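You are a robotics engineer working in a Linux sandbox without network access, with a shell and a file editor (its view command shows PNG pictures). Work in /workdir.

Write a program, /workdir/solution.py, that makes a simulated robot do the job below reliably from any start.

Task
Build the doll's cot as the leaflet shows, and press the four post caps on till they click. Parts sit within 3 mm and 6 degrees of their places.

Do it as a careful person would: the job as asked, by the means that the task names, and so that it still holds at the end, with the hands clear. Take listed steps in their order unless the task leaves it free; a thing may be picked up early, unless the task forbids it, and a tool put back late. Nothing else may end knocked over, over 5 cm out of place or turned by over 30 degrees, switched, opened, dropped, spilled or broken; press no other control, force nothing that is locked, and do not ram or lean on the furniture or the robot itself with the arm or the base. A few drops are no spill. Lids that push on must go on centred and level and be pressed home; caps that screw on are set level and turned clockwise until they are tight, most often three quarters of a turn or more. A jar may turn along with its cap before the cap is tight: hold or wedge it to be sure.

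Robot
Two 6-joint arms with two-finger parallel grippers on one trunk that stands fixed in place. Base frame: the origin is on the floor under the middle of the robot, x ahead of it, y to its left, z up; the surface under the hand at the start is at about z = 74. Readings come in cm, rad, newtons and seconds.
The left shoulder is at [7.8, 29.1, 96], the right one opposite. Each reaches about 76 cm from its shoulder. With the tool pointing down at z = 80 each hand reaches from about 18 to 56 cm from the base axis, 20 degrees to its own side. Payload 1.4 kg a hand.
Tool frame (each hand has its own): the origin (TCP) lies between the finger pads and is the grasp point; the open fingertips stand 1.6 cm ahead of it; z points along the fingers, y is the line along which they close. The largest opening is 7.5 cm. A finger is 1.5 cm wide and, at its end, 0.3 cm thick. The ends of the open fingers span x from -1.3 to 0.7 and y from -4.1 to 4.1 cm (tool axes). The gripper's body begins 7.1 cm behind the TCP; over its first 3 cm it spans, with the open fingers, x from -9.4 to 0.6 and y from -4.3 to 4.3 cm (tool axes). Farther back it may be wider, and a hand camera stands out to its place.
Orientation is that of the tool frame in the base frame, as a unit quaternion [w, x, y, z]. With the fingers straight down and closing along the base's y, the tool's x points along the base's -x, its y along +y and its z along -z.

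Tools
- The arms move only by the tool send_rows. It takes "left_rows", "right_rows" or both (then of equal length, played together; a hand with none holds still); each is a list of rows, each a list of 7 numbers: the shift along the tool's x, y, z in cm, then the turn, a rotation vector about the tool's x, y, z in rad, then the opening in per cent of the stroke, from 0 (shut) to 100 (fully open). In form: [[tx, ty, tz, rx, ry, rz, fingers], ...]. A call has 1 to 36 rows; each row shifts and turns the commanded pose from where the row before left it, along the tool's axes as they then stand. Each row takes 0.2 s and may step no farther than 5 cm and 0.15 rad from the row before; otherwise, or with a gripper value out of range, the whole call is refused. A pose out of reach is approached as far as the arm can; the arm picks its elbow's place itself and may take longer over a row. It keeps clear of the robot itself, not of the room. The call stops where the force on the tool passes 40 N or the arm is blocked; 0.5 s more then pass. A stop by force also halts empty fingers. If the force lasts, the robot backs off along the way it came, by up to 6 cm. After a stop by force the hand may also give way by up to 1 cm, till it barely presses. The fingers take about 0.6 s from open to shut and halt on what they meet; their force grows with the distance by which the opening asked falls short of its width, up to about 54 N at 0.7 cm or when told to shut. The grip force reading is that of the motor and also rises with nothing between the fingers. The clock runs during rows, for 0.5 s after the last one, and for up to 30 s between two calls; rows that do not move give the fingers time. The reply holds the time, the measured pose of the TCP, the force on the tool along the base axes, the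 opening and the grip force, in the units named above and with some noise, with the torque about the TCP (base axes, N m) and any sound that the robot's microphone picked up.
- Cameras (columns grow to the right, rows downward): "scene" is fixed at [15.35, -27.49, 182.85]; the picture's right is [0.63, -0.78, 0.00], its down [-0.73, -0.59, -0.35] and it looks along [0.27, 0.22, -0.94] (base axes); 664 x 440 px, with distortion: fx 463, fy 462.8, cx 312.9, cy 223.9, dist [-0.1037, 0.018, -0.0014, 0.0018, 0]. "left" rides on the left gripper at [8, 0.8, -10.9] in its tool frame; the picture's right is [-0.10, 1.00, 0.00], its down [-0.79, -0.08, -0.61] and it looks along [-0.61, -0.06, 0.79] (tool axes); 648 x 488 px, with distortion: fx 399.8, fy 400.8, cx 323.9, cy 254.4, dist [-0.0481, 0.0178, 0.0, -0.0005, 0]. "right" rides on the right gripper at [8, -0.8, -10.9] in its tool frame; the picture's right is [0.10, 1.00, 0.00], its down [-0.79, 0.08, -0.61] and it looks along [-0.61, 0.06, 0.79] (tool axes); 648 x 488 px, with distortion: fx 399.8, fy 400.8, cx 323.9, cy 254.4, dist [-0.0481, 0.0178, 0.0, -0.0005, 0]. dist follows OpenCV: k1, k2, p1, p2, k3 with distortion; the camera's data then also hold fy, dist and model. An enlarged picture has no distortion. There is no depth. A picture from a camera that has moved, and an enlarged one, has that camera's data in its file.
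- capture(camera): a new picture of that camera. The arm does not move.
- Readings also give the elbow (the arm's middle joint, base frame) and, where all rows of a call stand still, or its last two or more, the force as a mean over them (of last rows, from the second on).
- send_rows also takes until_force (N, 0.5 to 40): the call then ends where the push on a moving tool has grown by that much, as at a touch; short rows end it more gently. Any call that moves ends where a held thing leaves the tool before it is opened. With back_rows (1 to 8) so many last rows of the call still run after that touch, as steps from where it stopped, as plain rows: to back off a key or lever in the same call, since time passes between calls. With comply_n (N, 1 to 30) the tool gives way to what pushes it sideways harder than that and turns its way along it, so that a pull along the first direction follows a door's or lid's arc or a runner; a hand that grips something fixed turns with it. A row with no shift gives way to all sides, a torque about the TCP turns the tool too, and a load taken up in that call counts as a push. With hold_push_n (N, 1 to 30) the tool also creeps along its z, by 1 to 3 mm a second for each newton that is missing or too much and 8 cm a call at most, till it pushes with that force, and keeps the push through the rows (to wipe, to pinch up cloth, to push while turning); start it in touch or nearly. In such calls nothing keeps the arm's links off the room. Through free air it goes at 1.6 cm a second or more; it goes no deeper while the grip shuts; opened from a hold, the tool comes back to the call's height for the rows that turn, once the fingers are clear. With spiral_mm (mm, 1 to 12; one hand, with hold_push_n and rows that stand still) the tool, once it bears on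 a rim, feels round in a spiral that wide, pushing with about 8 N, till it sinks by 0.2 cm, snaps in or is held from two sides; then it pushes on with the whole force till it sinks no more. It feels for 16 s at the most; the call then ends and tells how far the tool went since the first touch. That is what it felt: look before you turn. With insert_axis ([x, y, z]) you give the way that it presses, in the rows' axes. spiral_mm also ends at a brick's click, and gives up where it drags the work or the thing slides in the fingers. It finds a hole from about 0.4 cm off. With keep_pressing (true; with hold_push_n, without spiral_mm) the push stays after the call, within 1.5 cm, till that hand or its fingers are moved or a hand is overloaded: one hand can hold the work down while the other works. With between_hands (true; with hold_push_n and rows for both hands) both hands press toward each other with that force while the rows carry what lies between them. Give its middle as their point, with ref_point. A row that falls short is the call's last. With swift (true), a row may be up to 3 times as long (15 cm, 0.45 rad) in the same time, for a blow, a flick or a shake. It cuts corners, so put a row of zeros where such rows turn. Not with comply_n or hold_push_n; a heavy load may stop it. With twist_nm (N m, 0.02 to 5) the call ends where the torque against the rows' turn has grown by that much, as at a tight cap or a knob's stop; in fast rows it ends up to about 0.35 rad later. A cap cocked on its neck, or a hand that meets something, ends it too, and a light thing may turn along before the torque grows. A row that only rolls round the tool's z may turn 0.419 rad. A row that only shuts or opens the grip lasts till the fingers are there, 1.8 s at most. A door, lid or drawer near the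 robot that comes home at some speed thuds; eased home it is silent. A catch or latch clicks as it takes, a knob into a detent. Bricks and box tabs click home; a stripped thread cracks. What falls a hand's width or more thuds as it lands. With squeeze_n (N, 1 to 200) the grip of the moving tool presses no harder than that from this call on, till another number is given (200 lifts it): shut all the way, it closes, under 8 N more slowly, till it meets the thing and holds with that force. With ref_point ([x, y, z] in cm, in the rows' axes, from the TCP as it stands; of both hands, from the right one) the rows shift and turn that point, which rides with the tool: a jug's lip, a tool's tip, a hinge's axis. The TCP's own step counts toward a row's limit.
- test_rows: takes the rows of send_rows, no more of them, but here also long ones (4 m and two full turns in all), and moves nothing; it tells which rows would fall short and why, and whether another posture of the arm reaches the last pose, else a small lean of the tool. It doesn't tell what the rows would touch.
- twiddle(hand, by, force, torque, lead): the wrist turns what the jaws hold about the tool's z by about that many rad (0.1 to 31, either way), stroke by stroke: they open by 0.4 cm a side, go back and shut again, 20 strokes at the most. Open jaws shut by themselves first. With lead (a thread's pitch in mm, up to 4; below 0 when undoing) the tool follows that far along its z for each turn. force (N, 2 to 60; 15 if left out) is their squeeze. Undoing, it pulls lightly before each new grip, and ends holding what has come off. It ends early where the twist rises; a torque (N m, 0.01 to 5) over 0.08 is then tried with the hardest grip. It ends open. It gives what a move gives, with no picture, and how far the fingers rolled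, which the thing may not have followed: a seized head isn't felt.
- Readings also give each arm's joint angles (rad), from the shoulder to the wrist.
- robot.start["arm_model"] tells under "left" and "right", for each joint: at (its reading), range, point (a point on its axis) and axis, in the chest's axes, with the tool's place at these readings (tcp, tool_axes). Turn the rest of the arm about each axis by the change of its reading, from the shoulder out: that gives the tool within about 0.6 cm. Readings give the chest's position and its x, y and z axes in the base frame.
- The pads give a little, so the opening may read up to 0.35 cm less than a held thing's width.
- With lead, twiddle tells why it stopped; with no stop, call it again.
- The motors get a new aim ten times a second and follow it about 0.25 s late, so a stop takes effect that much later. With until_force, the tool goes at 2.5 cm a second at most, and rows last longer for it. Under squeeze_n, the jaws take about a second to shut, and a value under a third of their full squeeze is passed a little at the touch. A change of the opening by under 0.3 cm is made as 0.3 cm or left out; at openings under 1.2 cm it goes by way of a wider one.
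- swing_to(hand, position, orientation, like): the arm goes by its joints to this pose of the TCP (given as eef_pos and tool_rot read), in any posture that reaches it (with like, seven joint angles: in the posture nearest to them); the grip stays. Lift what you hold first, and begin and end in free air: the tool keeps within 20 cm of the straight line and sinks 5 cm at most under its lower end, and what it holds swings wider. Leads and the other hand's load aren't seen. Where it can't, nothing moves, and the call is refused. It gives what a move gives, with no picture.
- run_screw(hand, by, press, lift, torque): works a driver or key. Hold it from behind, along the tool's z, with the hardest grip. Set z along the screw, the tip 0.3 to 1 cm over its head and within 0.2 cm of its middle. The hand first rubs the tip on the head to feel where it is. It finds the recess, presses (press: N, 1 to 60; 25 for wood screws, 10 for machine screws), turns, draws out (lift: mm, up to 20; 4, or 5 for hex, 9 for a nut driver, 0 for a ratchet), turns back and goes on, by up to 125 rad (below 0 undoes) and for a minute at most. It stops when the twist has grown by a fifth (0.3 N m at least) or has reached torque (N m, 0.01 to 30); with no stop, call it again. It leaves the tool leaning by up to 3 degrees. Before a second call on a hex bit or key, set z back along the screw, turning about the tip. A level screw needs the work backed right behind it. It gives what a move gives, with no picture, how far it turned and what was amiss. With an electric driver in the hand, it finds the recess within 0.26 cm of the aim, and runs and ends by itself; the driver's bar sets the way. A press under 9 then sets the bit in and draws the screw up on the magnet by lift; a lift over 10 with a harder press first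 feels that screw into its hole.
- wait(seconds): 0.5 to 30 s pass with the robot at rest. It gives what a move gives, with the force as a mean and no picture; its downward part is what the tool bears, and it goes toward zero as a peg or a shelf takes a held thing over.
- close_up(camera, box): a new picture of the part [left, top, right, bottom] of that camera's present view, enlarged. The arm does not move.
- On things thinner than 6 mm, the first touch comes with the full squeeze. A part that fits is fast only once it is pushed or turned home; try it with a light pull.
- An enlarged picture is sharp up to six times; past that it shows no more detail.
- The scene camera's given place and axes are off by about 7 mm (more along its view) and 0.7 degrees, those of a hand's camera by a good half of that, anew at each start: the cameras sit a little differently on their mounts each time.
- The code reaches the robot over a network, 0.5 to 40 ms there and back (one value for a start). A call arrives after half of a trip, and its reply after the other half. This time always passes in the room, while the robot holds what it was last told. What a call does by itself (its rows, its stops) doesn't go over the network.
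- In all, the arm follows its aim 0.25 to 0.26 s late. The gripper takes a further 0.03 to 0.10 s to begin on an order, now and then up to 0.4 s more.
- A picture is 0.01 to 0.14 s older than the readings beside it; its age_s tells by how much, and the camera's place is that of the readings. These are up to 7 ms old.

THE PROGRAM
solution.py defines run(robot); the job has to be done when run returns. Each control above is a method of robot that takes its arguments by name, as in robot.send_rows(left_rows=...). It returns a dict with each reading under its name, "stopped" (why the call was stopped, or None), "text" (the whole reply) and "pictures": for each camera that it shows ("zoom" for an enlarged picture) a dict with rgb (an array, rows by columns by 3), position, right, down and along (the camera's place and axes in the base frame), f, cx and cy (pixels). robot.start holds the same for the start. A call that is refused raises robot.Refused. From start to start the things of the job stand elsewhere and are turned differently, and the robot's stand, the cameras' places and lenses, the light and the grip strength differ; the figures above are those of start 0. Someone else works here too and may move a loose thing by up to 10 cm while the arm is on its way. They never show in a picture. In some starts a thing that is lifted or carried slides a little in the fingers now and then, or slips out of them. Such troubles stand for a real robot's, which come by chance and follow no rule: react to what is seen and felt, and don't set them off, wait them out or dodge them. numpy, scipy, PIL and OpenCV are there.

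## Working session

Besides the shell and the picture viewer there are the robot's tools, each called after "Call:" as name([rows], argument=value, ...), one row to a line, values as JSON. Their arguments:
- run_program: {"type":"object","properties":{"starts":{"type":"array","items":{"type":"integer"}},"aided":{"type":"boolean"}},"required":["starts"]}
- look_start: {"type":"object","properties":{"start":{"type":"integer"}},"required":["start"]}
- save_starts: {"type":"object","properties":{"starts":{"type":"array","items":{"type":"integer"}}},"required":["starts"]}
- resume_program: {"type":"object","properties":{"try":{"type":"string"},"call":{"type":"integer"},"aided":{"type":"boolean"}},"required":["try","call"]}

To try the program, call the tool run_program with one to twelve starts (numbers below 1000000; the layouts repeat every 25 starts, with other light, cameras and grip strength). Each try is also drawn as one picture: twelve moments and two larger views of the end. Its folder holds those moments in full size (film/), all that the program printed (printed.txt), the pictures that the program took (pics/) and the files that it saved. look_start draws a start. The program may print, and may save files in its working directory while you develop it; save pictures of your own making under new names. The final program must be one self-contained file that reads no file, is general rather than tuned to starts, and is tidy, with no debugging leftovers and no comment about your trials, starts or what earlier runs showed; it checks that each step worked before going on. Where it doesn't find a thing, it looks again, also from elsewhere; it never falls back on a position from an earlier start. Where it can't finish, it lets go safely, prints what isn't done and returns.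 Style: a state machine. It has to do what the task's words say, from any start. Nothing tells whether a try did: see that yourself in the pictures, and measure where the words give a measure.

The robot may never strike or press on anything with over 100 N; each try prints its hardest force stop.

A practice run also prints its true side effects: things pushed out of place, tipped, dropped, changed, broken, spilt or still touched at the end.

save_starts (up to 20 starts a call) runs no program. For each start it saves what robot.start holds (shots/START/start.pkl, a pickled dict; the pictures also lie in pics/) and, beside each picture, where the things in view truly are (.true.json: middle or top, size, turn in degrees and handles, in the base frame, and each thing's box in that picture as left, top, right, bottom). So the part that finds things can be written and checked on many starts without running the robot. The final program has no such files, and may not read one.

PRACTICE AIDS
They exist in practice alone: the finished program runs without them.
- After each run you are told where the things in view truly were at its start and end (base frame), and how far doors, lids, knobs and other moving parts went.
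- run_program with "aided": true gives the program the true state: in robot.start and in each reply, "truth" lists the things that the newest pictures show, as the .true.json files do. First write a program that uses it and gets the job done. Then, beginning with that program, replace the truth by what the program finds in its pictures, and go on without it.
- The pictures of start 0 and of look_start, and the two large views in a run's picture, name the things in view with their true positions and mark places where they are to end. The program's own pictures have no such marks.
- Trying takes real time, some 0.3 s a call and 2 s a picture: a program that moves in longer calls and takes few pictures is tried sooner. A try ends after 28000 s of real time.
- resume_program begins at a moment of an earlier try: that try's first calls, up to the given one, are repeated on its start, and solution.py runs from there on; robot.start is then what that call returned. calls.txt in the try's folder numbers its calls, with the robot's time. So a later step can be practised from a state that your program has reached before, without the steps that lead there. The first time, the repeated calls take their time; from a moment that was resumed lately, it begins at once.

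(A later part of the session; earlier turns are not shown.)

```bash
cd /workdir && cat src/d_pic.py src/e_calib.py
```

```text
# ---------------------------------------------------------------- pictures


def ramp(value, zero, one):
    return np.clip((value - zero) / (one - zero), 0, 1)


def chroma(rgb):
    """Warmth (red over blue), greenness and brightness, all logarithmic."""
    r, g, b = np.moveaxis(np.log(np.maximum(rgb, 0) + 6), -1, 0)
    return r - b, g - (r + b) / 2, (r + g + b) / 3


class Picture:
    """A picture with its lens."""

    def __init__(self, data, grey=None):
        self.rgb = np.asarray(data["rgb"], np.float32)
        self.height, self.width = self.rgb.shape[:2]
        self.f = np.array([data["f"], data.get("fy", data["f"])], float)
        self.centre = np.array([data["cx"], data["cy"]], float)
        self.dist = np.asarray(data.get("dist", np.zeros(5)), float)
        self.grey = self.find_grey() if grey is None else grey
        self.masks = {}

    def find_grey(self):
        """The colour cast, taken from the many grey things in view."""
        warm, green, bright = chroma(cv2.resize(self.rgb, None, fx=0.2, fy=0.2, interpolation=cv2.INTER_AREA))
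        grey = np.array([-0.08, 0.02])
        for width in (0.3, 0.15, 0.12):
            near = (abs(warm - grey[0]) < width) & (abs(green - grey[1]) < 0.08) & (bright < 5.4)
            if near.any():
                grey = np.array([np.median(warm[near]), np.median(green[near])])
        return grey

    def bend(self, xy):
        k1, k2, p1, p2, k3 = self.dist
        x, y = xy[..., 0], xy[..., 1]
        r2 = np.minimum(x * x + y * y, 2.0)
        k = 1 + r2 * (k1 + r2 * (k2 + r2 * k3))
        return np.stack([x * k + 2 * p1 * x * y + p2 * (r2 + 2 * x * x),
                         y * k + 2 * p2 * x * y + p1 * (r2 + 2 * y * y)], -1)

    def project(self, points):
        return self.bend(points[..., :2] / np.maximum(points[..., 2:], 0.5)) * self.f + self.centre

    def rays(self, pixels):
        bent = (np.asarray(pixels, float) - self.centre) / self.f
        xy = bent.copy()
        for _ in range(6):
            xy += bent - self.bend(xy)
        return unit(np.concatenate([xy, np.ones_like(xy[..., :1])], -1))

    def inside(self, pixels, margin=0.0):
        return ((pixels >= margin) & (pixels <= [self.width - 1 - margin, self.height - 1 - margin])).all(-1)

    def sample(self, pixels):
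        at = np.asarray(pixels, np.float32)
        return cv2.remap(self.rgb, at[..., 0], at[..., 1], cv2.INTER_CUBIC, borderMode=cv2.BORDER_REPLICATE)

    def likeness(self, material, rgb):
        """Grows by about one from the surroundings to the material."""
        warm, green, bright = chroma(rgb)
        warm, green = warm - self.grey[0], green - self.grey[1]
        if material == WOOD:
            return ramp(warm, 0.12, 0.45) * ramp(green, -0.1, -0.02)
        if material == BROWN:
            return ramp(warm, 0.1, 0.35) * ramp(green, -0.2, -0.12)
        if material == BLUE:
            return ramp(warm, -0.1, -0.27)
        if material == YELLOW:
            return ramp(warm, 0.2, 0.5) * ramp(green - 0.15 * warm, 0.03, 0.09)
        if material == PINK:
            return ramp(green, -0.06, -0.16)
        if material == GREEN:
            return ramp(green - 0.3 * np.maximum(warm, 0), 0.05, 0.14)
        tint = np.minimum(np.hypot(np.maximum(abs(warm) - 0.1, 0), 2 * np.maximum(abs(green) - 0.03, 0)), 0.5)
        if material == WHITE:
            return 1.6 * bright - 2.5 * tint
        if material == METAL:
            return -1.6 * bright - 2.0 * tint
        return -1.2 * bright

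    def mask(self, material, shrink):
        """The likeness of each pixel of a picture that is so many times smaller."""
        if (material, shrink) not in self.masks:
            small = cv2.resize(self.rgb, None, fx=1 / shrink, fy=1 / shrink, interpolation=cv2.INTER_AREA)
            self.masks[material, shrink] = cv2.GaussianBlur(self.likeness(material, small).astype(np.float32), (0, 0), 0.8)
        return self.masks[material, shrink]

    def cover(self, scene, shrink):
        """Which pixels of a picture that is so many times smaller the scene's bodies cover."""
        covered = np.zeros((self.height // shrink, self.width // shrink), np.uint8)
        for body, T in scene:
            for solid in body.solids:
                corners = apply(T, solid.corners)
                if (corners[:, 2] > 1).sum() > 2:
                    pixels = np.clip(self.project(corners[corners[:, 2] > 1]), -3000, 3000) / shrink
                    cv2.fillConvexPoly(covered, cv2.convexHull(pixels.astype(np.int32)), 1)
        return cv2.dilate(covered, np.ones((3, 3), np.uint8)) > 0


class Outline:
    """Points on the visible edges of one body of a scene, and where the picture shows them.

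    They lie on its silhouette and its creases. The `faint` ones have the same material on both sides.
    """

    def __init__(self, picture, scene, index, most=700):
        body, T = scene[index]
        self.picture, self.index = picture, index
        points, normals = apply(T, body.samples[:, :3]), body.samples[:, 6:].reshape(-1, 2, 3) @ T[:3, :3].T
        facing = (np.einsum("nij,nj->ni", normals, points) < 0).sum(1)
        creases = body.creases & (facing == 2)
        pixels = picture.project(points)
        keep = np.flatnonzero(((facing == 1) | creases) & (points[:, 2] > 2) & picture.inside(pixels, 4))
        if len(keep) > 3 * most:
            keep = keep[np.linspace(0, len(keep) - 1, 3 * most).astype(int)]
        points, pixels, creases = points[keep], pixels[keep], creases[keep]
        along = unit(picture.project(points + 0.02 * body.samples[keep, 3:6] @ T[:3, :3].T) - pixels)
        across = along[:, ::-1] * [1, -1]
        across *= np.where(((picture.project(points + 0.02 * normals[keep].sum(1)) - pixels) * across).sum(1) < 0, -1, 1)[:, None]
        probes = np.vstack([pixels + d * across for d in (-0.3, -2.0 - 2.0 * creases[:, None], 1.0, 3.0 + creases[:, None])])
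        depth, material = (v.reshape(4, -1) for v in cast(scene, picture.rays(probes)))
        own = body.materials[keep]
        seen = (depth[0] > np.linalg.norm(points, axis=1) - 0.9) & (material[:2] == own).all(0)
        alike, behind = material[2:] == own, depth[2:].min(0) - np.minimum(depth[0], 1e3)
        seen &= (behind > -0.9) & np.where(creases, alike.all(0), ~alike.any(0) | (behind > 1.5))
        self.points, self.materials, self.faint = body.samples[keep[seen], :3], own[seen], alike.any(0)[seen]
        self.blur = np.hypot(0.9, 0.025 * picture.f[0] / points[seen, 2])
        self.pixels, self.across = pixels[seen], across[seen]
        self.found, self.coloured, self.targets = np.zeros(seen.sum(), bool), np.zeros(seen.sum(), bool), self.pixels

    def search(self, reach):
        """Looks across each point, up to reach pixels, for where its material ends, else for any sharp edge."""
        if not len(self.points):
            return self
        step, half = 0.5, int(2 * reach) + 9
        offsets = np.arange(-half, half + 1) * step
        at = self.pixels[:, None] + offsets[:, None] * self.across[:, None]
        aside = self.across[:, None, ::-1] * [1, -1]
        rgb = sum(self.picture.sample(at + k * aside) for k in (-1, 0, 1)) / 3
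        like = np.zeros(rgb.shape[:2])
        for material in np.unique(self.materials):
            like[self.materials == material] = self.picture.likeness(material, rgb[self.materials == material])
        like, logs = (ndimage.gaussian_filter1d(v, 1.0, axis=1) for v in (like, np.log(np.maximum(rgb, 0) + 20)))
        drop = (like[:, 6:-12] - like[:, 12:-6]) * ~self.faint[:, None]
        sharp = np.linalg.norm(1.5 * (logs[:, 6:-12] - logs[:, 12:-6]) - 0.5 * (logs[:, :-18] - logs[:, 18:]), axis=2)
        usable = self.picture.inside(at[:, 9:-9], 2)
        strength = (np.tanh(drop) + 0.4 * np.tanh(sharp / 0.2)) * usable * np.exp(-0.5 * (offsets[9:-9] / (reach + 1)) ** 2)
        rows, best = np.arange(len(at)), strength.argmax(1)
        self.coloured = (usable & (drop > 0.3))[rows, best]
        self.found = self.coloured | (usable & (sharp > 0.09) & (drop > -0.3))[rows, best]
        window = rgb[rows[:, None], best[:, None] + np.arange(2, 17)]
        contrast = unit(window[:, 1:4].mean(1) - window[:, -4:-1].mean(1))
        slope = np.maximum(-np.diff(np.einsum("nkc,nc->nk", window, contrast), axis=1), 0)
        places, middle = np.arange(-6.5, 7) * step, np.zeros(len(best))
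        for _ in range(3):
            weight = slope ** 2 * np.exp(-0.5 * ((places - middle[:, None]) / 1.3) ** 2) + 1e-9
            middle = weight @ places / weight.sum(1)
        self.targets = self.pixels + (offsets[best + 9] + middle)[:, None] * self.across
        return self

    def misses(self, T):
        """How far the found edges lie from the body's outline at this pose; one is what blur and rounded edges explain."""
        return ((self.picture.project(apply(T, self.points)) - self.targets) * self.across).sum(1) / self.blur


def joined(outlines, name):
    return np.concatenate([getattr(outline, name) for outline in outlines])


class Fit:
    """Moves the first bodies of `scene_of(x)` till their outlines lie on the picture's edges.

    x is drawn to zero with the spreads `sigma`; `reaches` are the search widths in turn. `share` is the part of
    the outlines that the picture confirms, `colour` the part that has the right colour too, and `support` the
    share for the way of moving that is confirmed least.
    """

    def __init__(self, picture, scene_of, sigma, reaches=(12, 6, 3, 2), tracked=1, start=None):
        sigma = np.asarray(sigma, float)
        self.x = np.zeros(len(sigma)) if start is None else start
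        held = np.diag(sigma ** -2.0)
        for reach in reaches:
            scene = scene_of(self.x)
            self.outlines = [Outline(picture, scene, i).search(reach) for i in range(tracked)]
            found, coloured, faint = (joined(self.outlines, name) for name in ("found", "coloured", "faint"))
            trust, miss = np.where(coloured, 0.25, 0.1 * found), self.misses(scene)
            slope = np.array([self.misses(scene_of(self.x + 1e-4 * e)) - miss for e in np.diag(sigma)]).T / (1e-4 * sigma)
            for scale in (reach / 2, reach / 4, max(reach / 6, 0.5)):
                weight = trust / (1 + (miss / scale) ** 2) ** 2 / max(scale, 1.0) ** 2
                self.info = slope.T @ (slope * weight[:, None]) + held
                self.x = self.x - np.linalg.solve(self.info, slope.T @ (weight * miss) + held @ self.x)
                miss = self.misses(scene_of(self.x))
        self.scene = scene_of(self.x)
        hit = found & (abs(miss) < 1.2)
        due = hit | ~faint
        self.count, self.hits, self.share = due.sum(), hit.sum(), hit.sum() / max(due.sum(), 1)
        self.colour = (hit & coloured).sum() / max((~faint).sum(), 1)
        self.support = linalg.eigh(slope[hit].T @ slope[hit] + held, slope[due].T @ slope[due] + held, eigvals_only=True)[0]

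    def misses(self, scene):
        return np.concatenate([o.misses(scene[o.index][1]) for o in self.outlines])

    def good(self, count, share=0.5, support=0.2):
        return self.count >= count and self.share >= share and self.colour >= 0.75 * share and self.support >= support


def slide(picture, scene, reach=60, rolls=(0.0,), shrink=2, tracked=1):
    """The turn before the camera that best lays the first bodies' outlines on their colours, and its score."""
    outlines = [Outline(picture, scene, i, most=200) for i in range(tracked)]
    pixels, across, materials, faint = (joined(outlines, name) for name in ("pixels", "across", "materials", "faint"))
    used = np.flatnonzero((materials != HOLE) & ~faint)
    if len(used) < 10:
        return np.eye(4), 0.0
    used = used[np.linspace(0, len(used) - 1, min(len(used), 500 // shrink)).astype(int)]
    pixels, across, materials = pixels[used], across[used], materials[used]
    r = max(int(reach / shrink), 1)
    pad = r + 80 // shrink
    masks = {material: np.pad(picture.mask(material, shrink), pad, mode="edge") for material in set(materials)}
    middle, best = pixels.mean(0), (-np.inf,)

    def patch(material, at):
        return masks[material][at[1] - r:at[1] + r + 1, at[0] - r:at[0] + r + 1]

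    for roll in rolls:
        R = turn(z=roll)[:2, :2]
        turned = middle + (pixels - middle) @ R.T
        inner, outer = (((turned + 0.5 + d * shrink * across @ R.T) // shrink).astype(int) + pad for d in (-1.4, 1.4))
        score = sum(np.minimum(patch(m, i) - patch(m, o), 1) for m, i, o in zip(materials, inner, outer)) / len(used)
        v, u = np.unravel_index(score.argmax(), score.shape)
        if score[v, u] > best[0]:
            best = (float(score[v, u]), roll, middle + shrink * np.array([u - r, v - r]))
    score, roll, reached = best
    was, now = picture.rays(middle), picture.rays(reached)
    return turn(*(now * roll)) @ turn(*np.cross(was, now)), score


# ---------------------------------------------------------------- calibration

OFFSETS, SAGS, PLAYS, MOUNTING = slice(0, 6), slice(6, 9), slice(9, 15), slice(15, 21)
BASE, SKEW, STRETCH = slice(21, 24), slice(24, 27), 27
PLAY_SPREAD = np.array([0.0025, 0.0013, 0.0013, 0.0015, 0.0015, 0.0015])
ARM_SPREAD = np.r_[0.012, 0.01, 0.012, 0.06, 0.04, 0.05, [0.005] * 3, PLAY_SPREAD, 0.25, 0.25, 0.45, [0.005] * 3,
                   1.3, 0.5, 0.4, [0.25] * 3, 0.2]


class Calibration:
    """A Kalman filter for how the hands and their cameras truly lie, where the frame stands and how a part is held.

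    Each arm has joint offsets, sag under its weight, play that lasts till a joint moves, its camera's seat,
    a shift of its base, a shift that turns with the shoulder, and a change of the tool's length.
    """

    ARMS, FRAME, HELD = {"left": slice(0, 28), "right": slice(28, 56)}, slice(56, 59), slice(59, 65)

    def __init__(self):
        self.x, self.P = np.zeros(65), np.diag(np.r_[ARM_SPREAD, ARM_SPREAD, np.ones(9)] ** 2)
        self.posture, self.gripped = {hand: np.zeros(6) for hand in SIDE}, np.eye(4)
        for hand in SIDE:
            own = self.x[self.ARMS[hand]]
            own[SAGS], own[SKEW], own[STRETCH] = 0.007, (-0.35, 0.2 * SIDE[hand], 0), -0.25

    @staticmethod
    def joint_errors(own, q):
        slopes = np.cumsum(q[..., 1:4], -1) - [0, FOREARM_KINK, 0]
        levers = np.cumsum((np.sin(slopes) * [UPPER_ARM, FOREARM, 15.0])[..., ::-1], -1)[..., ::-1] / 30
        errors = np.zeros_like(q) + own[OFFSETS] + own[PLAYS]
        errors[..., 1:4] += own[SAGS] * levers
        return errors

    @staticmethod
    def shifts(own, hand, q, T):
        return own[BASE] + hinge(2, SIDE[hand] * q[..., 0])[..., :3, :3] @ own[SKEW] + own[STRETCH] * T[..., :3, 2]

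    def tool(self, hand, q, x=None):
        """The tool's true pose for readings, or for a stack of them."""
        own = (self.x if x is None else x)[self.ARMS[hand]]
        T = forward(hand, q + self.joint_errors(own, q))
        return moved(T, self.shifts(own, hand, q, T))

    def solve(self, hand, T):
        """The readings at which the tool truly has a pose, or each of a stack of poses."""
        own = self.x[self.ARMS[hand]]
        q = inverse(hand, moved(T, -self.shifts(own, hand, inverse(hand, T), T)))
        return q - self.joint_errors(own, q - own[OFFSETS])

    def mount(self, hand, x=None):
        return MOUNT[hand] @ from_vec((self.x if x is None else x)[self.ARMS[hand]][MOUNTING])

    def camera(self, hand, q, x=None):
        return self.tool(hand, q, x) @ self.mount(hand, x)

    def frame(self, x=None):
        at_x, at_y, yaw = (self.x if x is None else x)[self.FRAME]
        return flat(at_x, at_y, TABLE, yaw)

    def held(self, x=None):
        """The held part's pose in its tool's axes."""
        return from_vec((self.x if x is None else x)[self.HELD]) @ self.gripped

    def doubt(self, states, spread):
        self.P[states, states] += np.diag(spread) ** 2

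    def restart(self, states, values, spread):
        """Forgets what was known about some states."""
        self.x[states] = values
        self.P[states, :] = self.P[:, states] = 0
        self.doubt(states, spread)

    def put_frame(self, T, spread):
        self.restart(self.FRAME, (T[0, 3], T[1, 3], yaw_of(T)), spread)

    def put_held(self, place, spread):
        self.gripped = place
        self.restart(self.HELD, 0, spread)

    def renew_play(self, hand, q):
        kept = np.ones(len(self.x))
        plays = np.arange(len(self.x))[self.ARMS[hand]][PLAYS]
        kept[plays] = np.exp(-abs(q - self.posture[hand]) / 0.006)
        self.x, self.P = self.x * kept, self.P * np.outer(kept, kept)
        self.P[plays, plays] += (1 - kept[plays] ** 2) * PLAY_SPREAD ** 2
        self.posture[hand] = q

    def slope(self, seen_at, x):
        """How the pose `seen_at(x)` changes with the state, in its own axes."""
        back = inv(seen_at(x))
        changes = [back @ seen_at(x + 1e-5 * e) for e in np.eye(len(x))]
        return np.array([(*D[:3, 3], D[2, 1], D[0, 2], D[1, 0]) for D in changes]).T / 1e-5

    def fit(self, picture, seen_at, scene_at, floor, reaches, first=None, tracked=1):
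        """Fits a pose before the camera that the state predicts, as freely as the state's doubt allows.

        `floor` is what no picture can tell: a shift, a turn, and a share of the distance from the camera.
        """
        expected, H = seen_at(self.x), self.slope(seen_at, self.x)
        farther = floor[2] * np.r_[inv(expected)[:3, 3], 0, 0, 0]
        floor = np.diag(np.repeat(floor[:2], 3) ** 2) + np.outer(farther, farther)
        root = np.linalg.cholesky(H @ self.P @ H.T + floor)
        start = None if first is None else np.linalg.solve(root, to_vec(inv(expected) @ first))
        fit = Fit(picture, lambda u: scene_at(expected @ from_vec(root @ u)), np.ones(6), reaches, tracked, start)
        fit.pose, fit.seen_at, fit.floor = expected @ from_vec(root @ fit.x), seen_at, floor
        fit.doubt = root @ np.linalg.inv(fit.info) @ root.T
        return fit

    def learn(self, fit):
        x = self.x
        for _ in range(2):
            H = self.slope(fit.seen_at, x)
            S = H @ self.P @ H.T + fit.floor
            gain = self.P @ H.T @ np.linalg.inv(S)
            x = self.x + gain @ (to_vec(inv(fit.seen_at(x)) @ fit.pose) + H @ (x - self.x))
        self.x, self.P = x, self.P - gain @ (S - fit.doubt) @ gain.T
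        self.P = (self.P + self.P.T) / 2
```

```bash
cd /workdir && cat src/g_sight.py src/i_plan.py
```

```text
# ---------------------------------------------------------------- finding things

# How freely things are fitted: shifts in cm and turns in rad, in the room's axes or, in a hand, the tool's.
ON_TABLE = np.array([1.0, 1.0, 0.25, 0.006, 0.006, 0.1])
IN_PLACE = np.array([0.05, 0.05, 0.4, 0.03, 0.03, 0.01])
IN_HAND = np.array([0.12, 0.06, 0.12, 0.012, 0.01, 0.012])
SLID = np.array([0.6, 0.06, 0.6, 0.012, 0.12, 0.012])
FRAME_MOVED, FRAME_NUDGED = np.array([3.0, 3.0, 0.2]), np.array([0.1, 0.1, 0.008])
FRAME_FLOOR, FINGER_FLOOR = (0.02, 0.001, 0.0), (0.03, 0.01, 0.002)
HELD_FLOOR, WATCHED_FLOOR = (0.02, 0.003, 0.0), (0.03, 0.004, 0.02)


def nudged(T, x):
    """The pose shifted along, and turned about, the room's axes."""
    return shift(*(T[:3, 3] + x[:3])) @ turn(*x[3:]) @ pose(T[:3, :3])


class View:
    """A picture from a hand's camera, with the readings of that moment."""

    def __init__(self, calibration, hand, q, opening, picture):
        self.calibration, self.hand, self.q, self.opening, self.picture = calibration, hand, q, opening, picture

    @property
    def camera(self):
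        return self.calibration.camera(self.hand, self.q)

    def fingers(self):
        return hand_scene(self.calibration.mount(self.hand), self.opening)

    def scene(self, things):
        back = inv(self.camera)
        return [(thing.kind.body, back @ thing.pose) for thing in things] + self.fingers()

    def ground(self, rays, height):
        """Where rays of the camera meet a level plane, and how far off that is."""
        camera = self.camera
        rays = rays @ camera[:3, :3].T
        distance = (height - camera[2, 3]) / np.minimum(rays[..., 2], -0.05)
        return camera[:3, 3] + rays * distance[..., None], distance


class Sight:
    """The kit's things and where the pictures show them. A thing whose root has no place is not found yet."""

    def __init__(self, link, calibration):
        self.link, self.calibration, self.greys = link, calibration, {hand: [] for hand in SIDE}
        self.frame, stand, rack = Thing(FRAME), Thing(STAND), Thing(RACK)
        self.kit = [self.frame, Thing(LEAFLET), *(Thing(kind) for kind in [RAIL] * 2 + [SLAT] * 3 + [CAP] * 4), stand, rack]
        self.kit += [Thing(SPINDLE, place, stand) for place in STAND_PLACES]
        self.kit += [Thing(kind, place, rack) for kind, place in RACK_PLACES.items()]

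    def known(self, but=()):
        return [thing for thing in self.kit if thing.root.place is not None and thing not in but]

    def missing(self):
        return [thing for thing in self.kit if thing.place is None]

    def group(self, root):
        return [root] + [thing for thing in self.kit if thing.parent is root]

    def look(self, arm):
        greys = self.greys[arm.hand]
        picture = Picture(self.link.robot.capture(camera=arm.hand)["pictures"][arm.hand])
        if len(greys) < 7:
            greys.append(picture.grey)
        picture.grey = np.median(greys, axis=0)
        return View(self.calibration, arm.hand, arm.q, arm.opening, picture)

    # ---- the camera's seat on the hand

    def learn_mount(self, views):
        """Finds the open fingers in the mean of some views, where all else is blurred."""
        hand, calibration, picture = views[0].hand, self.calibration, copy.copy(views[0].picture)
        picture.rgb, picture.masks = np.mean([view.picture.rgb for view in views], axis=0), {}
        for view in views:
            view.picture.grey = picture.grey = views[-1].picture.grey
        tool = inv(calibration.mount(hand))

        def scene_at(T):
            return hand_scene(inv(T), views[0].opening)

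        scene = scene_at(tool)
        outlines = [Outline(picture, scene, i) for i in range(2)]
        points = np.vstack([apply(scene[o.index][1], o.points) for o in outlines])[::2]
        across = np.vstack([o.across for o in outlines])[::2].astype(np.float32)
        shifts = np.array(list(itertools.product(*[np.arange(-0.8, 0.81, 0.06)] * 2, np.arange(-1.05, 1.1, 0.15))))
        pixels, dark = picture.project(points + shifts[:, None]).astype(np.float32), picture.mask(METAL, 1)
        inner, outer = (cv2.remap(dark, pixels + d * across, None, cv2.INTER_LINEAR) for d in (-2, 2))
        first = shift(*shifts[np.tanh(2 * (inner - outer)).mean(1).argmax()]) @ tool
        fit = calibration.fit(picture, lambda x: inv(calibration.mount(hand, x)), scene_at, FINGER_FLOOR, (5, 3, 2), first, 2)
        if not fit.good(100, 0.4, 0.1):
            raise Trouble(f"the {hand} camera does not show its fingers")
        calibration.learn(fit)

    # ---- the frame

    def fit_frame(self, view, first):
        calibration, others = self.calibration, self.known(but=[self.frame])
        rails = [thing for thing in others if thing.kind is RAIL and thing.parent is self.frame]
        others = rails + [thing for thing in others if thing not in rails]
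        held = view.scene([thing for thing in others if isinstance(thing.parent, Arm)])
        around = [(thing.kind.body, inv(self.frame.pose) @ thing.pose) for thing in others if not isinstance(thing.parent, Arm)]
        return calibration.fit(view.picture, lambda x: inv(calibration.camera(view.hand, view.q, x)) @ calibration.frame(x),
                               lambda T: [(FRAME.body, T)] + [(body, T @ place) for body, place in around] + held,
                               FRAME_FLOOR, (10, 6, 3, 2), first, 1 + len(rails))

    def frame_guesses(self, view, wide):
        """Poses of the frame before the camera, the likeliest first, and whether the frame would have moved."""
        if self.frame.place is not None:
            yield None, False
            scene = view.scene([self.frame] + self.known(but=[self.frame]))
            first = slide(view.picture, scene, rolls=np.linspace(-0.08, 0.08, 5))[0] @ scene[0][1]
            yield first, False
            yield first, True
        if wide:
            for T in self.guesses(view, self.frame):
                scene = [(FRAME.body, inv(view.camera) @ T)] + view.fingers()
                yield slide(view.picture, scene, 20, np.linspace(-0.1, 0.1, 7))[0] @ scene[0][1], True

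    def sight_frame(self, view, wide=False):
        """Finds the frame in a view and learns from it. Returns the fit, or None."""
        calibration, was = self.calibration, self.frame.place
        calibration.renew_play(view.hand, view.q)
        before = calibration.x.copy(), calibration.P.copy()
        for first, anew in self.frame_guesses(view, wide):
            if anew:
                T = view.camera @ first
                if was is not None and abs(wrap(yaw_of(T) - yaw_of(was))) > math.pi / 2:
                    first, T = first @ turn(z=math.pi), T @ turn(z=math.pi)
                calibration.put_frame(T, FRAME_MOVED)
                self.frame.place = calibration.frame()
            fit = self.fit_frame(view, first)
            if fit.good(200 if anew else 100, 0.55 if anew else 0.5) and norm(fit.x) < 6:
                calibration.learn(fit)
                self.frame.place = calibration.frame()
                return fit
            (calibration.x, calibration.P), self.frame.place = (v.copy() for v in before), was
        return None

    # ---- loose things

    def seeds(self, view, root):
        """Places on the table where a view shows the thing's colour and nothing known accounts for it."""
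        kind, picture = root.kind, view.picture
        if kind is LEAFLET:
            return [self.frame.pose[:2, 3] + [behind, 0] for behind in (16, 26, 36)], 10.0
        free = ~picture.cover(view.scene(self.known(but=self.group(root))), 4)
        v, u = np.nonzero((picture.mask(kind.material, 4)[:free.shape[0], :free.shape[1]] > 0.6) & free)
        level = TABLE + min(kind.height / 2, 5)
        points, distance = view.ground(picture.rays(4 * np.c_[u, v] + 1.5), level)
        area = (4 / picture.f[0]) ** 2 * distance ** 3 / (view.camera[2, 3] - level)
        cell, seeds = max(3.0, 0.6 * kind.half.max()), []
        cells = np.floor(points[:, :2] / cell)
        for one in np.unique(cells[(distance < 85) & (points[:, 0] > 8)], axis=0):
            inside = (cells == one).all(1)
            if area[inside].sum() > min(0.5 * kind.half.prod(), 0.12 * cell ** 2):
                seeds.append((area[inside].sum(), points[inside, :2].mean(0)))
        return [seed for _, seed in sorted(seeds, key=lambda s: -s[0])[:24]], cell

    def guesses(self, view, root):
        """Poses at which the thing's outline lies on its colours, best first."""
        members = [(thing.kind.body, np.eye(4) if thing is root else thing.place) for thing in self.group(root)]
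        members, back, fingers = members[:1] if root is self.frame else members, inv(view.camera), view.fingers()
        kind, middle = root.kind, np.array([0, 0, min(root.kind.height / 2, 5)])
        period = 2 * math.pi if kind is RACK else kind.symmetry
        yaws = np.linspace(-0.3, 0.3, 9) if kind is LEAFLET else np.arange(0, period + 0.01, min(1.7 / kind.half.max(), 0.3))

        def slid(T, reach):
            was = apply(back @ T, middle)
            M, score = slide(view.picture, [(body, back @ T @ place) for body, place in members] + fingers,
                             view.picture.f[0] * reach / norm(was), shrink=4, tracked=len(members))
            return score, flat(*view.ground(unit(apply(M, was)), TABLE + middle[2])[0][:2], TABLE, yaw_of(T))

        seeds, reach = self.seeds(view, root)
        found = []
        for seed in seeds:
            T = max((slid(flat(*seed, TABLE, yaw), reach) for yaw in yaws), key=lambda guess: guess[0])[1]
            found.append(max((slid(T @ turn(z=d), 2.0) for d in (-0.08, -0.04, 0, 0.04, 0.08)), key=lambda guess: guess[0]))
        return [T for score, T in sorted(found, key=lambda guess: -guess[0])[:4] if score > 0.2]

    def fit_loose(self, view, root, reaches=(10, 6, 3, 2)):
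        """Fits a thing on the table, with all that stands in it."""
        group, back, start = self.group(root), inv(view.camera), root.pose
        members = [(thing.kind.body, inv(start) @ thing.pose) for thing in group]
        start, rest = flat(*start[:2, 3], TABLE, yaw_of(start)), view.scene(self.known(but=group))

        def scene_of(x):
            T = back @ nudged(start, x)
            return [(body, T @ place) for body, place in members] + rest

        fit = Fit(view.picture, scene_of, ON_TABLE, reaches, len(members))
        fit.pose = nudged(start, fit.x)
        return fit

    def agreement(self, views, root):
        """The share of the thing's outline that all the views confirm."""
        group = self.group(root)
        scenes = [(view.picture, view.scene(group + self.known(but=group))) for view in views]
        outlines = [Outline(picture, scene, i, most=100).search(3) for picture, scene in scenes for i in range(len(group))]
        return joined(outlines, "coloured").sum() / ((~joined(outlines, "faint")).sum() + 10)

    def overlaps(self, root):
        waist = skin_balls(root.kind, np.eye(4)) * [1, 1, 0, 0] + [0, 0, min(root.kind.height / 2, 1.2), 0]
        return root.kind is not LEAFLET and clearance(root.pose, waist, self.known(but=self.group(root)))[0] < -0.35

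    def find(self, root, views):
        """Searches the views for a thing that has no place."""
        for view in views:
            for T in self.guesses(view, root):
                root.place = T
                fit = self.fit_loose(view, root)
                root.place = fit.pose
                if fit.good(30, 0.35 if root.kind is LEAFLET else 0.6) and not self.overlaps(root) and self.agreement(views, root) > 0.45:
                    return fit
            root.place = None
        return None

    def sight_loose(self, view, root):
        """Finds a thing on the table anew, where it was or elsewhere in the view."""
        was, group = root.place, self.group(root)
        scene = view.scene(group + self.known(but=group))
        for reach in (0, 50):
            if reach:
                middle = apply(slide(view.picture, scene, reach, tracked=len(group))[0] @ scene[0][1], (0, 0, root.kind.height / 2))
                root.place = flat(*view.ground(unit(middle), TABLE + root.kind.height / 2)[0][:2], TABLE, yaw_of(was))
            fit = self.fit_loose(view, root, (16, 10, 6, 3, 2))
            if fit.good(30, 0.6, 0.3):
                root.place = fit.pose
                return fit
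        root.place = None
        return self.find(root, [view])

    def nearest_first(self, views, point):
        """The views that have a point well inside their picture."""
        seen = [(apply(inv(view.camera), point), view) for view in views]
        return [view for at, view in sorted(seen, key=lambda s: norm(s[0])) if at[2] > 5 and view.picture.inside(view.picture.project(at), 25)]

    def take_stock(self, views):
        """Finds what has no place yet, and places the rest anew. Tells whether the frame is among them."""
        if self.frame.place is None:
            views = sorted(views, key=lambda view: -view.picture.mask(WOOD, 4).sum())
            first = next((view for view in views if self.sight_frame(view, wide=True)), None)
            if first is None:
                return False
            for view in sorted(views, key=lambda view: view.hand != first.hand):
                if view is not first:
                    self.sight_frame(view)
        for root in self.kit[1:]:
            if root.parent is None and (root.place is not None or self.find(root, views)):
                for view in self.nearest_first(views, apply(root.pose, (0, 0, root.kind.height / 2)))[:4]:
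                    fit = self.fit_loose(view, root)
                    if fit.good(30, 0.6, 0.4):
                        root.place = fit.pose
                        break
        return True

    # ---- parts in a hand or in the frame

    def fit_placed(self, view, part):
        start, back, rest = part.pose, inv(view.camera), view.scene(self.known(but=[part]))
        return Fit(view.picture, lambda x: [(part.kind.body, back @ nudged(start, x))] + rest, IN_PLACE, (8, 4, 2))

    def sight_held(self, view, part):
        """Finds how a part lies between the fingers of either hand, also after it has slid. Returns the fit, or None."""
        calibration, arm, rest = self.calibration, part.parent, view.scene(self.known(but=[part]))
        calibration.renew_play(arm.hand, arm.q)
        before, floor = calibration.P, HELD_FLOOR if view.hand == arm.hand else WATCHED_FLOOR

        def seen_at(x):
            return inv(calibration.camera(view.hand, view.q, x)) @ calibration.tool(arm.hand, arm.q, x) @ calibration.held(x)

        def fitted(spread, reaches):
            calibration.P = before.copy()
            calibration.doubt(calibration.HELD, spread)
            return calibration.fit(view.picture, seen_at, lambda T: [(part.kind.body, T)] + rest, floor, reaches), calibration.P

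        fit, doubted = fitted(IN_HAND / 5, (8, 4, 2))
        if not fit.good(25, 0.75, 0.4) or norm(fit.x) > 3:
            for reaches in ((12, 6, 3, 2), (30, 18, 10, 6, 3, 2)):
                slid = fitted(SLID, reaches)
                if slid[0].hits > 1.18 * fit.hits + 3 * (norm(slid[0].x) - norm(fit.x)):
                    fit, doubted = slid
        if not fit.good(25, 0.5, 0.0):
            calibration.P = before
            return None
        calibration.P = doubted
        calibration.learn(fit)
        part.place = calibration.held()
        return fit


# ---------------------------------------------------------------- grasps and places

LEAST_GAP = 0.2  # between a hand and what it passes on its way straight up or down
HALF_TURNS, ALL_ROUND = (0.0, math.pi), np.arange(16) * math.pi / 8
ACROSS = math.pi / 2


class Slot:
    """A part's place in the frame. On its way down the part enters a guide at each of the heights `entries`."""

    def __init__(self, kinds, x, y, z, *entries):
        self.kinds, self.place, self.entries = kinds, shift(x, y, z), entries
        self.heights = np.linspace(0, entries[0] + 1.5, 2 + int(entries[0] / 2))


BOARDS = (HEADBOARD, FOOTBOARD)
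STEPS = [[Slot((SLAT,), x, 0, 3.8, 1.2) for x in (-6.8, 0, 6.8)],
         [Slot(BOARDS, s * POST_X, 0, RAIL_TOP, PIN_TOP - RAIL_TOP, POST_TOP - RAIL_TOP) for s in BOTH],
         [Slot((SPINDLE,), x, s * POST_Y, RAIL_TOP - TENON, TENON) for s in BOTH for x in HOLES_X],
         [Slot((RAIL,), 0, s * POST_Y, POST_TOP, PIN_TOP - POST_TOP) for s in BOTH],
         [Slot((CAP,), sx * POST_X, sy * POST_Y, 14.9, PIN_TOP - 14.9) for sx in BOTH for sy in BOTH]]
SLOTS = [slot for step in STEPS for slot in step]


class Grasps:
    """The ways to hold a kind of thing: poses[shape, turn] is the tool's pose in the thing's axes.

    A shape is (place, heading, pitch, width, cost); the turns are those that leave the thing as it was.
    """

    def __init__(self, shapes, turns, lift, spare):
        self.poses = np.array([[turn(z=t) @ tool_pose(*shape[:3]) for t in turns] for shape in shapes])
        self.widths, self.costs = np.array([shape[3:] for shape in shapes]).T
        self.heights, self.spare = np.linspace(0, lift, 3), spare


def tip_drop(pitch):
    """How far the fingertips reach below the TCP."""
    return max(z * math.cos(pitch) + max(front * math.sin(pitch), back * math.sin(pitch)) for z, front, back, _, _ in FINGER_SECTIONS[:2])


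def board_grasps(kind):
    profile = kind.body.corners[kind.body.corners[:, 2] > 1]
    tops = {y: profile[abs(profile[:, 1] - y).argmin(), 2] for y in (0, -1.9, -3.8)}
    return Grasps([((0, y, top - 0.9), ACROSS, p, 0.6, 0.08 * abs(y) + 0.5 * abs(p - 0.3))
                   for y, top in tops.items() for p in np.arange(0, 1.3, 0.15)], HALF_TURNS, 4.0, 0.9)


PITCHES = np.arange(0, 0.8, 0.15)
GRASPS = {
    SLAT: Grasps([((0, -y, 0.15 + tip_drop(p)), ACROSS, p, 3.6, 0.1 * y + p) for y in (0, 1.5, 3) for p in PITCHES], HALF_TURNS, 4.0, 0.8),
    RAIL: Grasps([((-x, 0, 0.2 + tip_drop(p)), 0, p, 2.2, 0.15 * x + p) for x in (0, 2.3, 4.6) for p in PITCHES], HALF_TURNS, 4.0, 0.8),
    HEADBOARD: board_grasps(HEADBOARD),
    FOOTBOARD: board_grasps(FOOTBOARD),
    SPINDLE: Grasps([((0, 0, 9.0 - 1.5 * p), 0, p, 1.24, 1.5 * p) for p in np.arange(0, 0.95, 0.15)], ALL_ROUND, 3.5, 0.8),
    CAP: Grasps([((0, 0, 0.3 + tip_drop(p)), 0, p, 2.3, 1.5 * p) for p in PITCHES], ALL_ROUND, 4.0, 0.9),
    FRAME: Grasps([((x, s * 5.9, 2.65 + tip_drop(p)), 0, p, 3.2, 0.1 * abs(x) + p) for s in BOTH for x in (-5, -3, 0, 3) for p in (0.1, 0.3, 0.5)]
                  + [((s * POST_X, -1.5, 2.65 + tip_drop(p)), ACROSS, p, 2.2, 1.5 + p) for s in BOTH for p in (0.2, 0.4)], HALF_TURNS, 4.0, 0.9)}
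RELEASE = 0.45  # how far each finger backs off to let go


def reach_costs(arm, poses, heights):
    """How awkward each pose and the way straight up from it is for an arm; infinite where it is out of reach."""
    q = arm.solve(np.array([raised(poses, height) for height in (heights[0], heights[-1])]))
    reach = room(q).min(0)
    return np.where(reach > LEAST_ROOM, 2.5 / np.maximum(reach, LEAST_ROOM) + 0.1 * q[0, ..., 5] ** 2, np.inf)


def gap_costs(hand, poses, heights, openings, things, wanted=True):
    """How tight the room for the hand is at poses[shape, turn] and on the way up; infinite where it would touch."""
    gap, wanted = np.zeros(poses.shape[:2]), np.broadcast_to(wanted, poses.shape[:2])
    for opening in np.unique(openings):
        some, balls = wanted & (openings == opening)[:, None], hand_balls(hand, opening)
        if some.any():
            stack = [raised(poses[some], height) for height in heights]
            gap[some] = clearance(stack, balls, things, 2.0).reshape(len(heights), -1).min(0) * (height_over_table(poses[some], balls) > 0)
    return np.where(gap > LEAST_GAP, 0.5 / np.maximum(gap, LEAST_GAP), np.inf)


def grasp_costs(arm, kind, place, things, heights=None):
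    """The cost of each grasp of a thing at this place: to take it, or with `heights` to put it there."""
    grasps = GRASPS[kind]
    openings = grasps.widths + 2 * (grasps.spare if heights is None else RELEASE)
    poses, heights = place @ grasps.poses, grasps.heights if heights is None else heights
    costs = reach_costs(arm, poses, heights)
    return costs + gap_costs(arm.hand, poses, heights, openings, things, np.isfinite(costs))


class Transfer:
    """The best plan for an arm to take a thing and put it somewhere, from the costs of the grasps at both ends.

    `target` is where the thing ends: in the frame's axes if it goes into a slot, else in the room's.
    """

    def __init__(self, arm, thing, taking, putting, target, slot=None):
        grasps = GRASPS[thing.kind]
        costs = grasps.costs + taking.min(1) + putting.min(1)
        shape = costs.argmin()
        self.arm, self.thing, self.slot, self.cost = arm, thing, slot, costs[shape]
        self.grasp = grasps.poses[shape, taking[shape].argmin()]
        self.target = target @ grasps.poses[shape, putting[shape].argmin()] @ inv(self.grasp)
        self.width, self.spare, self.lift = grasps.widths[shape], grasps.spare, grasps.heights[-1]


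def cheapest(plans):
    return min((plan for plan in plans if np.isfinite(plan.cost)), key=lambda plan: plan.cost, default=None)
```

```bash
cd /workdir && cat src/m_job.py; cat tools/devwrap.py tools/build.py; cat exp/all.py
```

```text
# ---------------------------------------------------------------- the job

SURVEY = {"left": (-0.9, -0.6, -0.3, 0.0, 0.3), "right": (0.9, 0.55, 0.2, -0.1, -0.4, -0.7)}  # headings
CALIBRATION_VIEWS = 4


class Job:
    """The state machine: each state does one step and returns the next state."""

    def __init__(self, robot):
        self.link, self.calibration = Link(robot), Calibration()
        self.arms = {hand: Arm(self.link, self.calibration, hand) for hand in SIDE}
        self.sight = Sight(self.link, self.calibration)
        self.frame, self.filled, self.plan, self.skipped = self.sight.frame, {}, None, set()

    # ---- getting about

    def other(self, arm):
        return next(other for other in self.arms.values() if other is not arm)

    def load(self, arm):
        return [thing for thing in self.sight.kit if arm in (thing.parent, thing.root.parent)]

    def obstacles(self, arm, but=()):
        """All that the hand has to keep clear of."""
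        return self.sight.known(but=[*but, *self.load(arm)]) + self.other(arm).limbs() + [Thing(TRUNK, shift(-2, 0, TABLE))]

    def travel(self, arm, goal):
        balls = np.vstack([hand_balls(arm.hand, arm.opening)] + [skin_balls(thing.kind, inv(arm.pose) @ thing.pose) for thing in self.load(arm)])
        arm.swing(route(arm, goal, balls, self.obstacles(arm)))

    def rest(self, arm):
        if norm(arm.pose[:3, 3] - rest_pose(arm.hand)[:3, 3]) > 4:
            self.travel(arm, rest_pose(arm.hand))

    def free_viewpoints(self, arm, target, distances):
        poses = viewpoints(arm, target, distances)
        if self.sight.missing():
            poses = poses[poses[:, 2, 3] > 96]
        return poses[gaps(poses, hand_balls(arm.hand, arm.opening), self.obstacles(arm)) > 3] if len(poses) else poses

    # ---- states

    def survey(self):
        """Each hand looks over its side of the table."""
        for arm in self.arms.values():
            arm.find_aim()
            self.rest(arm)
        views = []
        for hand, arm in self.arms.items():
            own = []
            for i, heading in enumerate(SURVEY[hand]):
                self.travel(arm, fan_pose(hand, heading, *((26, 105, 0.3) if i % 2 else (20, 100, 0.0))))
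                own.append(self.sight.look(arm))
            self.rest(arm)
            self.sight.learn_mount(own)
            views += own
        self.views = views
        if not self.sight.take_stock(views):
            raise Trouble("the frame is not in sight")
        return self.calibrate

    def calibrate(self):
        """Each hand looks at the frame from several sides, which tells how the hand truly lies."""
        for hand, arm in self.arms.items():
            poses = self.free_viewpoints(arm, apply(self.frame.pose, (0, 0, 6)), (26, 33, 41, 50, 60))
            postures = arm.solve(poses)
            taken = [view.q for view in self.views if view.hand == hand]
            for _ in range(CALIBRATION_VIEWS):
                novelty = np.linalg.norm((postures[:, None] - taken) * [1, 1, 1, 1, 1, 0.5], axis=2).min(1)
                self.travel(arm, poses[novelty.argmax()])
                taken.append(arm.q)
                self.views.append(self.sight.look(arm))
                self.sight.sight_frame(self.views[-1], wide=True)
            self.rest(arm)
        self.sight.take_stock(self.views)
        self.views = []
        return self.choose

    def spare_parts(self, slot):
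        return [thing for thing in self.sight.known() if thing.kind in slot.kinds and thing.parent is not self.frame]

    def direct_plan(self, slot):
        plans = []
        for arm in self.arms.values():
            puttings = {kind: grasp_costs(arm, kind, self.frame.pose @ slot.place, self.sight.known(), slot.heights) for kind in slot.kinds}
            for part in self.spare_parts(slot):
                if np.isfinite(puttings[part.kind]).any():
                    taking = grasp_costs(arm, part.kind, part.pose, self.sight.known(but=[part]))
                    plans.append(Transfer(arm, part, taking, puttings[part.kind], slot.place, slot))
        return cheapest(plans)

    def choose(self):
        for step in STEPS:
            slots = [slot for slot in step if slot not in self.filled and slot not in self.skipped]
            for slot in sorted(slots, key=lambda slot: -apply(self.frame.pose, slot.place[:3, 3])[0]):
                self.plan = self.direct_plan(slot)
                if self.plan:
                    return self.take
                self.skipped.add(slot)
        return None

    def take(self):
        """Goes to the thing and looks at it from close by."""
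        plan = self.plan
        arm, thing, was = plan.arm, plan.thing, plan.thing.pose
        self.rest(self.other(arm))
        arm.set_opening(plan.width + 2 * plan.spare)
        start, middle = raised(was @ plan.grasp, plan.lift), apply(was, (0, 0, thing.kind.height / 2))
        if thing.kind in BOARDS or not in_view(arm.hand, start, middle):
            poses = self.free_viewpoints(arm, middle, (20, 26, 33))
            start = poses[np.linalg.norm(arm.solve(poses) - arm.solve(start), axis=1).argmin()]
        self.travel(arm, start)
        if not self.sight.sight_loose(self.sight.look(arm), thing.root):
            raise Trouble(f"the {thing.kind.name} is gone")
        change = to_vec(inv(was) @ thing.pose)
        dbg("change", change)
        if norm(change[:3]) > 1.5 or norm(change[3:]) > 0.2:
            return self.choose
        return self.grip

    def grip(self):
        plan = self.plan
        arm, thing, goal = plan.arm, plan.thing, plan.thing.pose @ plan.grasp
        if norm(to_vec(inv(arm.pose) @ raised(goal, plan.lift))) > 2:
            self.travel(arm, raised(goal, plan.lift))
        arm.glide(raised(goal, 2.5))
        arm.glide(raised(goal, 0.4))
        arm.settle(goal, within=0.12, tries=3)
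        dbg("grasp miss", arm.miss(goal, (0, 0, 0), 6))
        arm.set_opening(plan.width + 0.3)
        arm.set_opening(0)
        dbg("opening", arm.opening, plan.width)
        if not -0.5 < arm.opening - plan.width < 0.3:
            raise Trouble(f"the fingers missed the {thing.kind.name}")
        off = to_vec(inv(arm.pose) @ goal) * [1, 0, 1, 0, 1, 0]
        thing.place, thing.parent = from_vec(off) @ inv(plan.grasp), arm
        self.calibration.put_held(thing.place, IN_HAND)
        arm.glide(raised(arm.pose, plan.lift), free=False)
        return self.carry

    def aim_at(self, height):
        """The tool's pose that has the held part so high above its place."""
        return raised(self.frame.pose @ self.plan.target, height) @ inv(self.plan.thing.place)

    def offset(self):
        """Where the held part's foot is, in the axes of its place."""
        return (inv(self.frame.pose @ self.plan.target) @ self.plan.thing.pose)[:3, 3]

    def watch(self, arm, part):
        """Takes a hand to where its camera sees the face of a board in the other hand."""
        foot = part.pose[:3, 3]
        poses = self.free_viewpoints(arm, foot, (22, 27, 33, 40, 50, 60))
        lines = (poses @ MOUNT[arm.hand])[:, :3, 3] - foot
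        along = np.array([shift(*foot + share * line) for line in lines for share in np.linspace(0.2, 0.9, 8)])
        clear = clearance(along, np.zeros((1, 4)), part.parent.limbs()).reshape(len(poses), -1).min(1)
        scores = abs(unit(lines) @ part.pose[:3, 0]) - 0.012 * np.linalg.norm(lines, axis=1) + 0.15 * clear
        self.travel(arm, poses[scores.argmax()])

    def carry(self):
        arm, part = self.plan.arm, self.plan.thing
        self.travel(arm, self.aim_at(self.plan.slot.entries[0] + 1.5))
        if part.kind in BOARDS:
            self.watch(self.other(arm), part)
        return self.insert

    def sight_both(self):
        """Looks at the frame and at the held part. A board stands edgewise to its own hand's camera, so both hands look."""
        arm, part = self.plan.arm, self.plan.thing
        view = self.sight.look(self.other(arm) if part.kind in BOARDS else arm)
        if not self.sight.sight_frame(view, wide=True):
            raise Trouble("the frame is out of sight")
        if not self.sight.sight_held(view, part):
            raise Trouble(f"the {part.kind.name} is not seen in the hand")
        if part.kind in BOARDS:
            self.sight.sight_frame(self.sight.look(arm))

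    def creep_to(self, height):
        part = self.plan.thing
        self.plan.arm.creep(self.aim_at(height), part.place[:3, 3], max(6.0, part.kind.half.max()))

    def align(self, height):
        """Brings the held part to rest so high above its place, by sight."""
        arm, part = self.plan.arm, self.plan.thing
        lever = max(6.0, part.kind.half.max())
        for _ in range(3):
            for stop in np.arange(height, self.offset()[2] - 0.3, 0.5)[::-1]:
                self.creep_to(stop)
            arm.settle(self.aim_at(height), part.place[:3, 3], lever, 0.07)
            before = arm.miss(self.aim_at(height), part.place[:3, 3], lever)
            self.sight_both()
            miss = arm.miss(self.aim_at(height), part.place[:3, 3], lever)
            dbg("miss", before, "seen", miss)
            if norm(miss[:2]) < 0.1:
                break

    def insert(self):
        plan = self.plan
        arm, part, entry = plan.arm, plan.thing, plan.slot.entries[-1]
        self.sight_both()
        for height in plan.slot.entries[:-1]:
            self.align(height + 0.6)
        for attempt in range(7):
            self.align(entry + 0.5)
            foot = part.place[:3, 3]
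            for stop in (0.3, 0.1, -0.15):
                self.creep_to(entry + stop)
                dbg("  creep", self.offset() - [0, 0, entry])
            arm.glide(raised(arm.pose, -0.5), free=False)
            dbg("  glide", self.offset() - [0, 0, entry])
            arm.press((0, 0, -4), foot)
            dbg("  press", self.offset() - [0, 0, entry])
            if self.offset()[2] < entry - 0.45:
                break
            arm.relax()
            arm.glide(self.aim_at(entry + 1.2), free=False)
            self.sight_both()
        else:
            raise Trouble(f"the {part.kind.name} does not go in")
        arm.glide(self.aim_at(0), speed=0.8, free=False)
        dbg("  down", self.offset())
        for force in (5, 5, 5, 5, 5, 5) if part.kind is CAP else (4, 4, 4):
            words = arm.press((0, 0, -force), foot)
            dbg("  home", self.offset(), arm.reading("ft_force"))
            if "click" in words or part.kind is not CAP and self.offset()[2] < 0.1:
                break
        arm.relax()
        arm.set_opening(plan.width + 2 * RELEASE)
        part.place, part.parent = plan.target, self.frame
        self.filled[plan.slot] = part
        arm.glide(raised(arm.pose, 3.0))
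        self.calibration.doubt(self.calibration.FRAME, FRAME_NUDGED)
        view = self.sight.look(self.other(arm) if part.kind in BOARDS else arm)
        self.sight.sight_frame(view)
        fit = self.sight.fit_placed(view, part)
        dbg("placed", fit.count, round(fit.share, 2), fit.x, truth_error(self.sight, part))
        return self.choose


def run(robot):
    job = Job(robot)
    state = job.survey
    while state:
        state = state()


# ================================================================ development wrapper
import pickle, time, io, base64, traceback, sys
np.set_printoptions(precision=3, suppress=True, linewidth=200)
LOG = open("log.txt", "w")
CALLS = [0]
PICS = [0]
T0 = time.process_time()


def dbg(*a):
    print(f"[{CALLS[0]} p{PICS[0]} {time.process_time() - T0:.0f}s]", *a, file=LOG, flush=True)


class Spy:
    def __init__(s, robot):
        s.robot, s.start, s.Refused, s.truth, s.trace = robot, robot.start, robot.Refused, {}, []

    def __getattr__(s, name):
        def f(**k):
            CALLS[0] += 1
            r = getattr(s.robot, name)(**k)
            if r.get("pictures"):
                PICS[0] += 1
                s.last_truth = r.get("truth")
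            if r.get("stopped"):
                dbg("STOPPED", r["stopped"])
            t = r.get("text", "")
            if "sound" in t or "short" in t or "click" in t or "thud" in t:
                dbg("TEXT", [l for l in t.split("\n") if any(w in l for w in ("sound", "short", "click", "thud"))])
            return r
        return f


class Pk(pickle.Pickler):
    def persistent_id(s, o):
        if isinstance(o, Spy):
            return "ROBOT"
        if isinstance(o, Picture) and not s.pictures:
            return "NONE"
        if isinstance(o, Slot):
            return SLOTS.index(o)
        if isinstance(o, (Kind, type)):
            for k, v in globals().items():
                if v is o and k not in ("Rotation", "ConvexHull"):
                    return k


def dump(job, name, state, pictures=False):
    with open(name, "wb") as f:
        p = Pk(f); p.pictures = pictures; p.dump((job, state, CALLS[0]))


def undump(data, robot):
    u = pickle.Unpickler(io.BytesIO(data))
    u.persistent_load = lambda k: robot if k == "ROBOT" else None if k == "NONE" else SLOTS[k] if isinstance(k, int) else globals()[k]
    return u.load()


_look = Sight.look
VIEWS = []
def look(self, arm):
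    v = _look(self, arm)
    VIEWS.append(dict(pic=PICS[0], call=CALLS[0], hand=v.hand, q=v.q, opening=v.opening, grey=v.picture.grey, x=self.calibration.x.copy(), P=self.calibration.P.copy(), gripped=self.calibration.gripped, readings={k: v for k, v in self.link.readings.items() if k not in ('pictures', 'truth')}, poses=[None if t.root.place is None else t.pose for t in self.kit], truth=self.link.robot.last_truth))
    v.number = PICS[0]
    return v
Sight.look = look

_sf = Sight.sight_frame
def sight_frame(self, view, wide=False):
    f = _sf(self, view, wide)
    dbg("frame in", view.number, view.hand, f and f"{f.count} {f.share:.2f} {f.colour:.2f} {f.support:.2f} x={norm(f.x):.1f}", self.calibration.x[56:59])
    return f
Sight.sight_frame = sight_frame

def truth_error(sight, part):
    """estimated minus true centre of the part, in the frame's axes"""
    th = sight.link.robot.last_truth or []
    F = [t for t in th if t["name"] == "cot frame"]
    if not F:
        return None
    yaw = math.radians(F[0]["yaw"]); own = yaw_of(sight.frame.pose)
    T = flat(*F[0]["centre"][:2], 74, own + wrap(yaw - own, math.pi))
    mine = apply(inv(sight.frame.pose) @ part.pose, (0, 0, part.kind.height / 2))
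    best = min(th, key=lambda t: norm(apply(inv(T), t["centre"]) - mine) + 9 * (t is F[0]))
    return (mine - apply(inv(T), best["centre"])).round(2), best["tilt"]


def fs(f):
    return f and f"n={f.count} {f.share:.2f} {f.colour:.2f} {f.support:.2f} x={norm(f.x):.1f}"
_sh = Sight.sight_held
def sight_held(self, view, part):
    f = _sh(self, view, part)
    dbg("  held in", view.number, fs(f), self.calibration.x[59:], "ERR", truth_error(self, part))
    return f
Sight.sight_held = sight_held
_sl = Sight.sight_loose
def sight_loose(self, view, root):
    f = _sl(self, view, root)
    dbg("  loose", root.kind.name, view.number, fs(f))
    return f
Sight.sight_loose = sight_loose


def run(robot):
    spy = Spy(robot)
    if RESUME:
        job, state, CALLS[0] = undump(base64.b64decode(RESUME), spy)
        state = getattr(job, state)
    else:
        job = Job(spy)
        state = job.survey
    try:
        while state:
            p = getattr(job, "plan", None)
            dbg("==", state.__name__, *([p.arm.hand, p.thing.kind.name, p.thing.pose[:2, 3].round(), "to", p.target[:3, 3].round(1), f"pitch {math.acos(min(1, -p.grasp[2, 2])):.2f} at", p.grasp[:3, 3].round(1), f"cost {p.cost:.1f}"] if p and state.__name__ in ("take", "drag") else []))
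            dump(job, f"state_{CALLS[0]:04d}_{state.__name__}.pk", state.__name__)
            if STOP(job, state):
                break
            state = job.step(state) if hasattr(job, "step") else state()
    except Exception:
        dbg(traceback.format_exc())
        print("EXC", traceback.format_exc()[-300:])
    dump(job, "state_end.pk", state and state.__name__)
    pickle.dump(VIEWS, open("views.pk", "wb"))
    dbg("end")
    END(job)


RESUME = None
STOP = lambda job, state: False
END = lambda job: None
"""build.py [final] | [extra.py ...] [resume=path]"""
import sys,glob,base64
s=''.join(open(f).read() for f in sorted(glob.glob('/workdir/src/*.py')))
a=sys.argv[1:]
if a!=['final']:
    s+=open('/workdir/tools/devwrap.py').read()
    for x in a:
        if x.startswith('resume='): s+=f"\nRESUME={base64.b64encode(open(x[7:],'rb').read())!r}\n"
        else: s+='\n'+open(x).read()
open('/workdir/solution.py','w').write(s)
compile(s,'solution.py','exec')
END = lambda job: print("filled", len(job.filled), CALLS, PICS, round(time.process_time()-T0))
```

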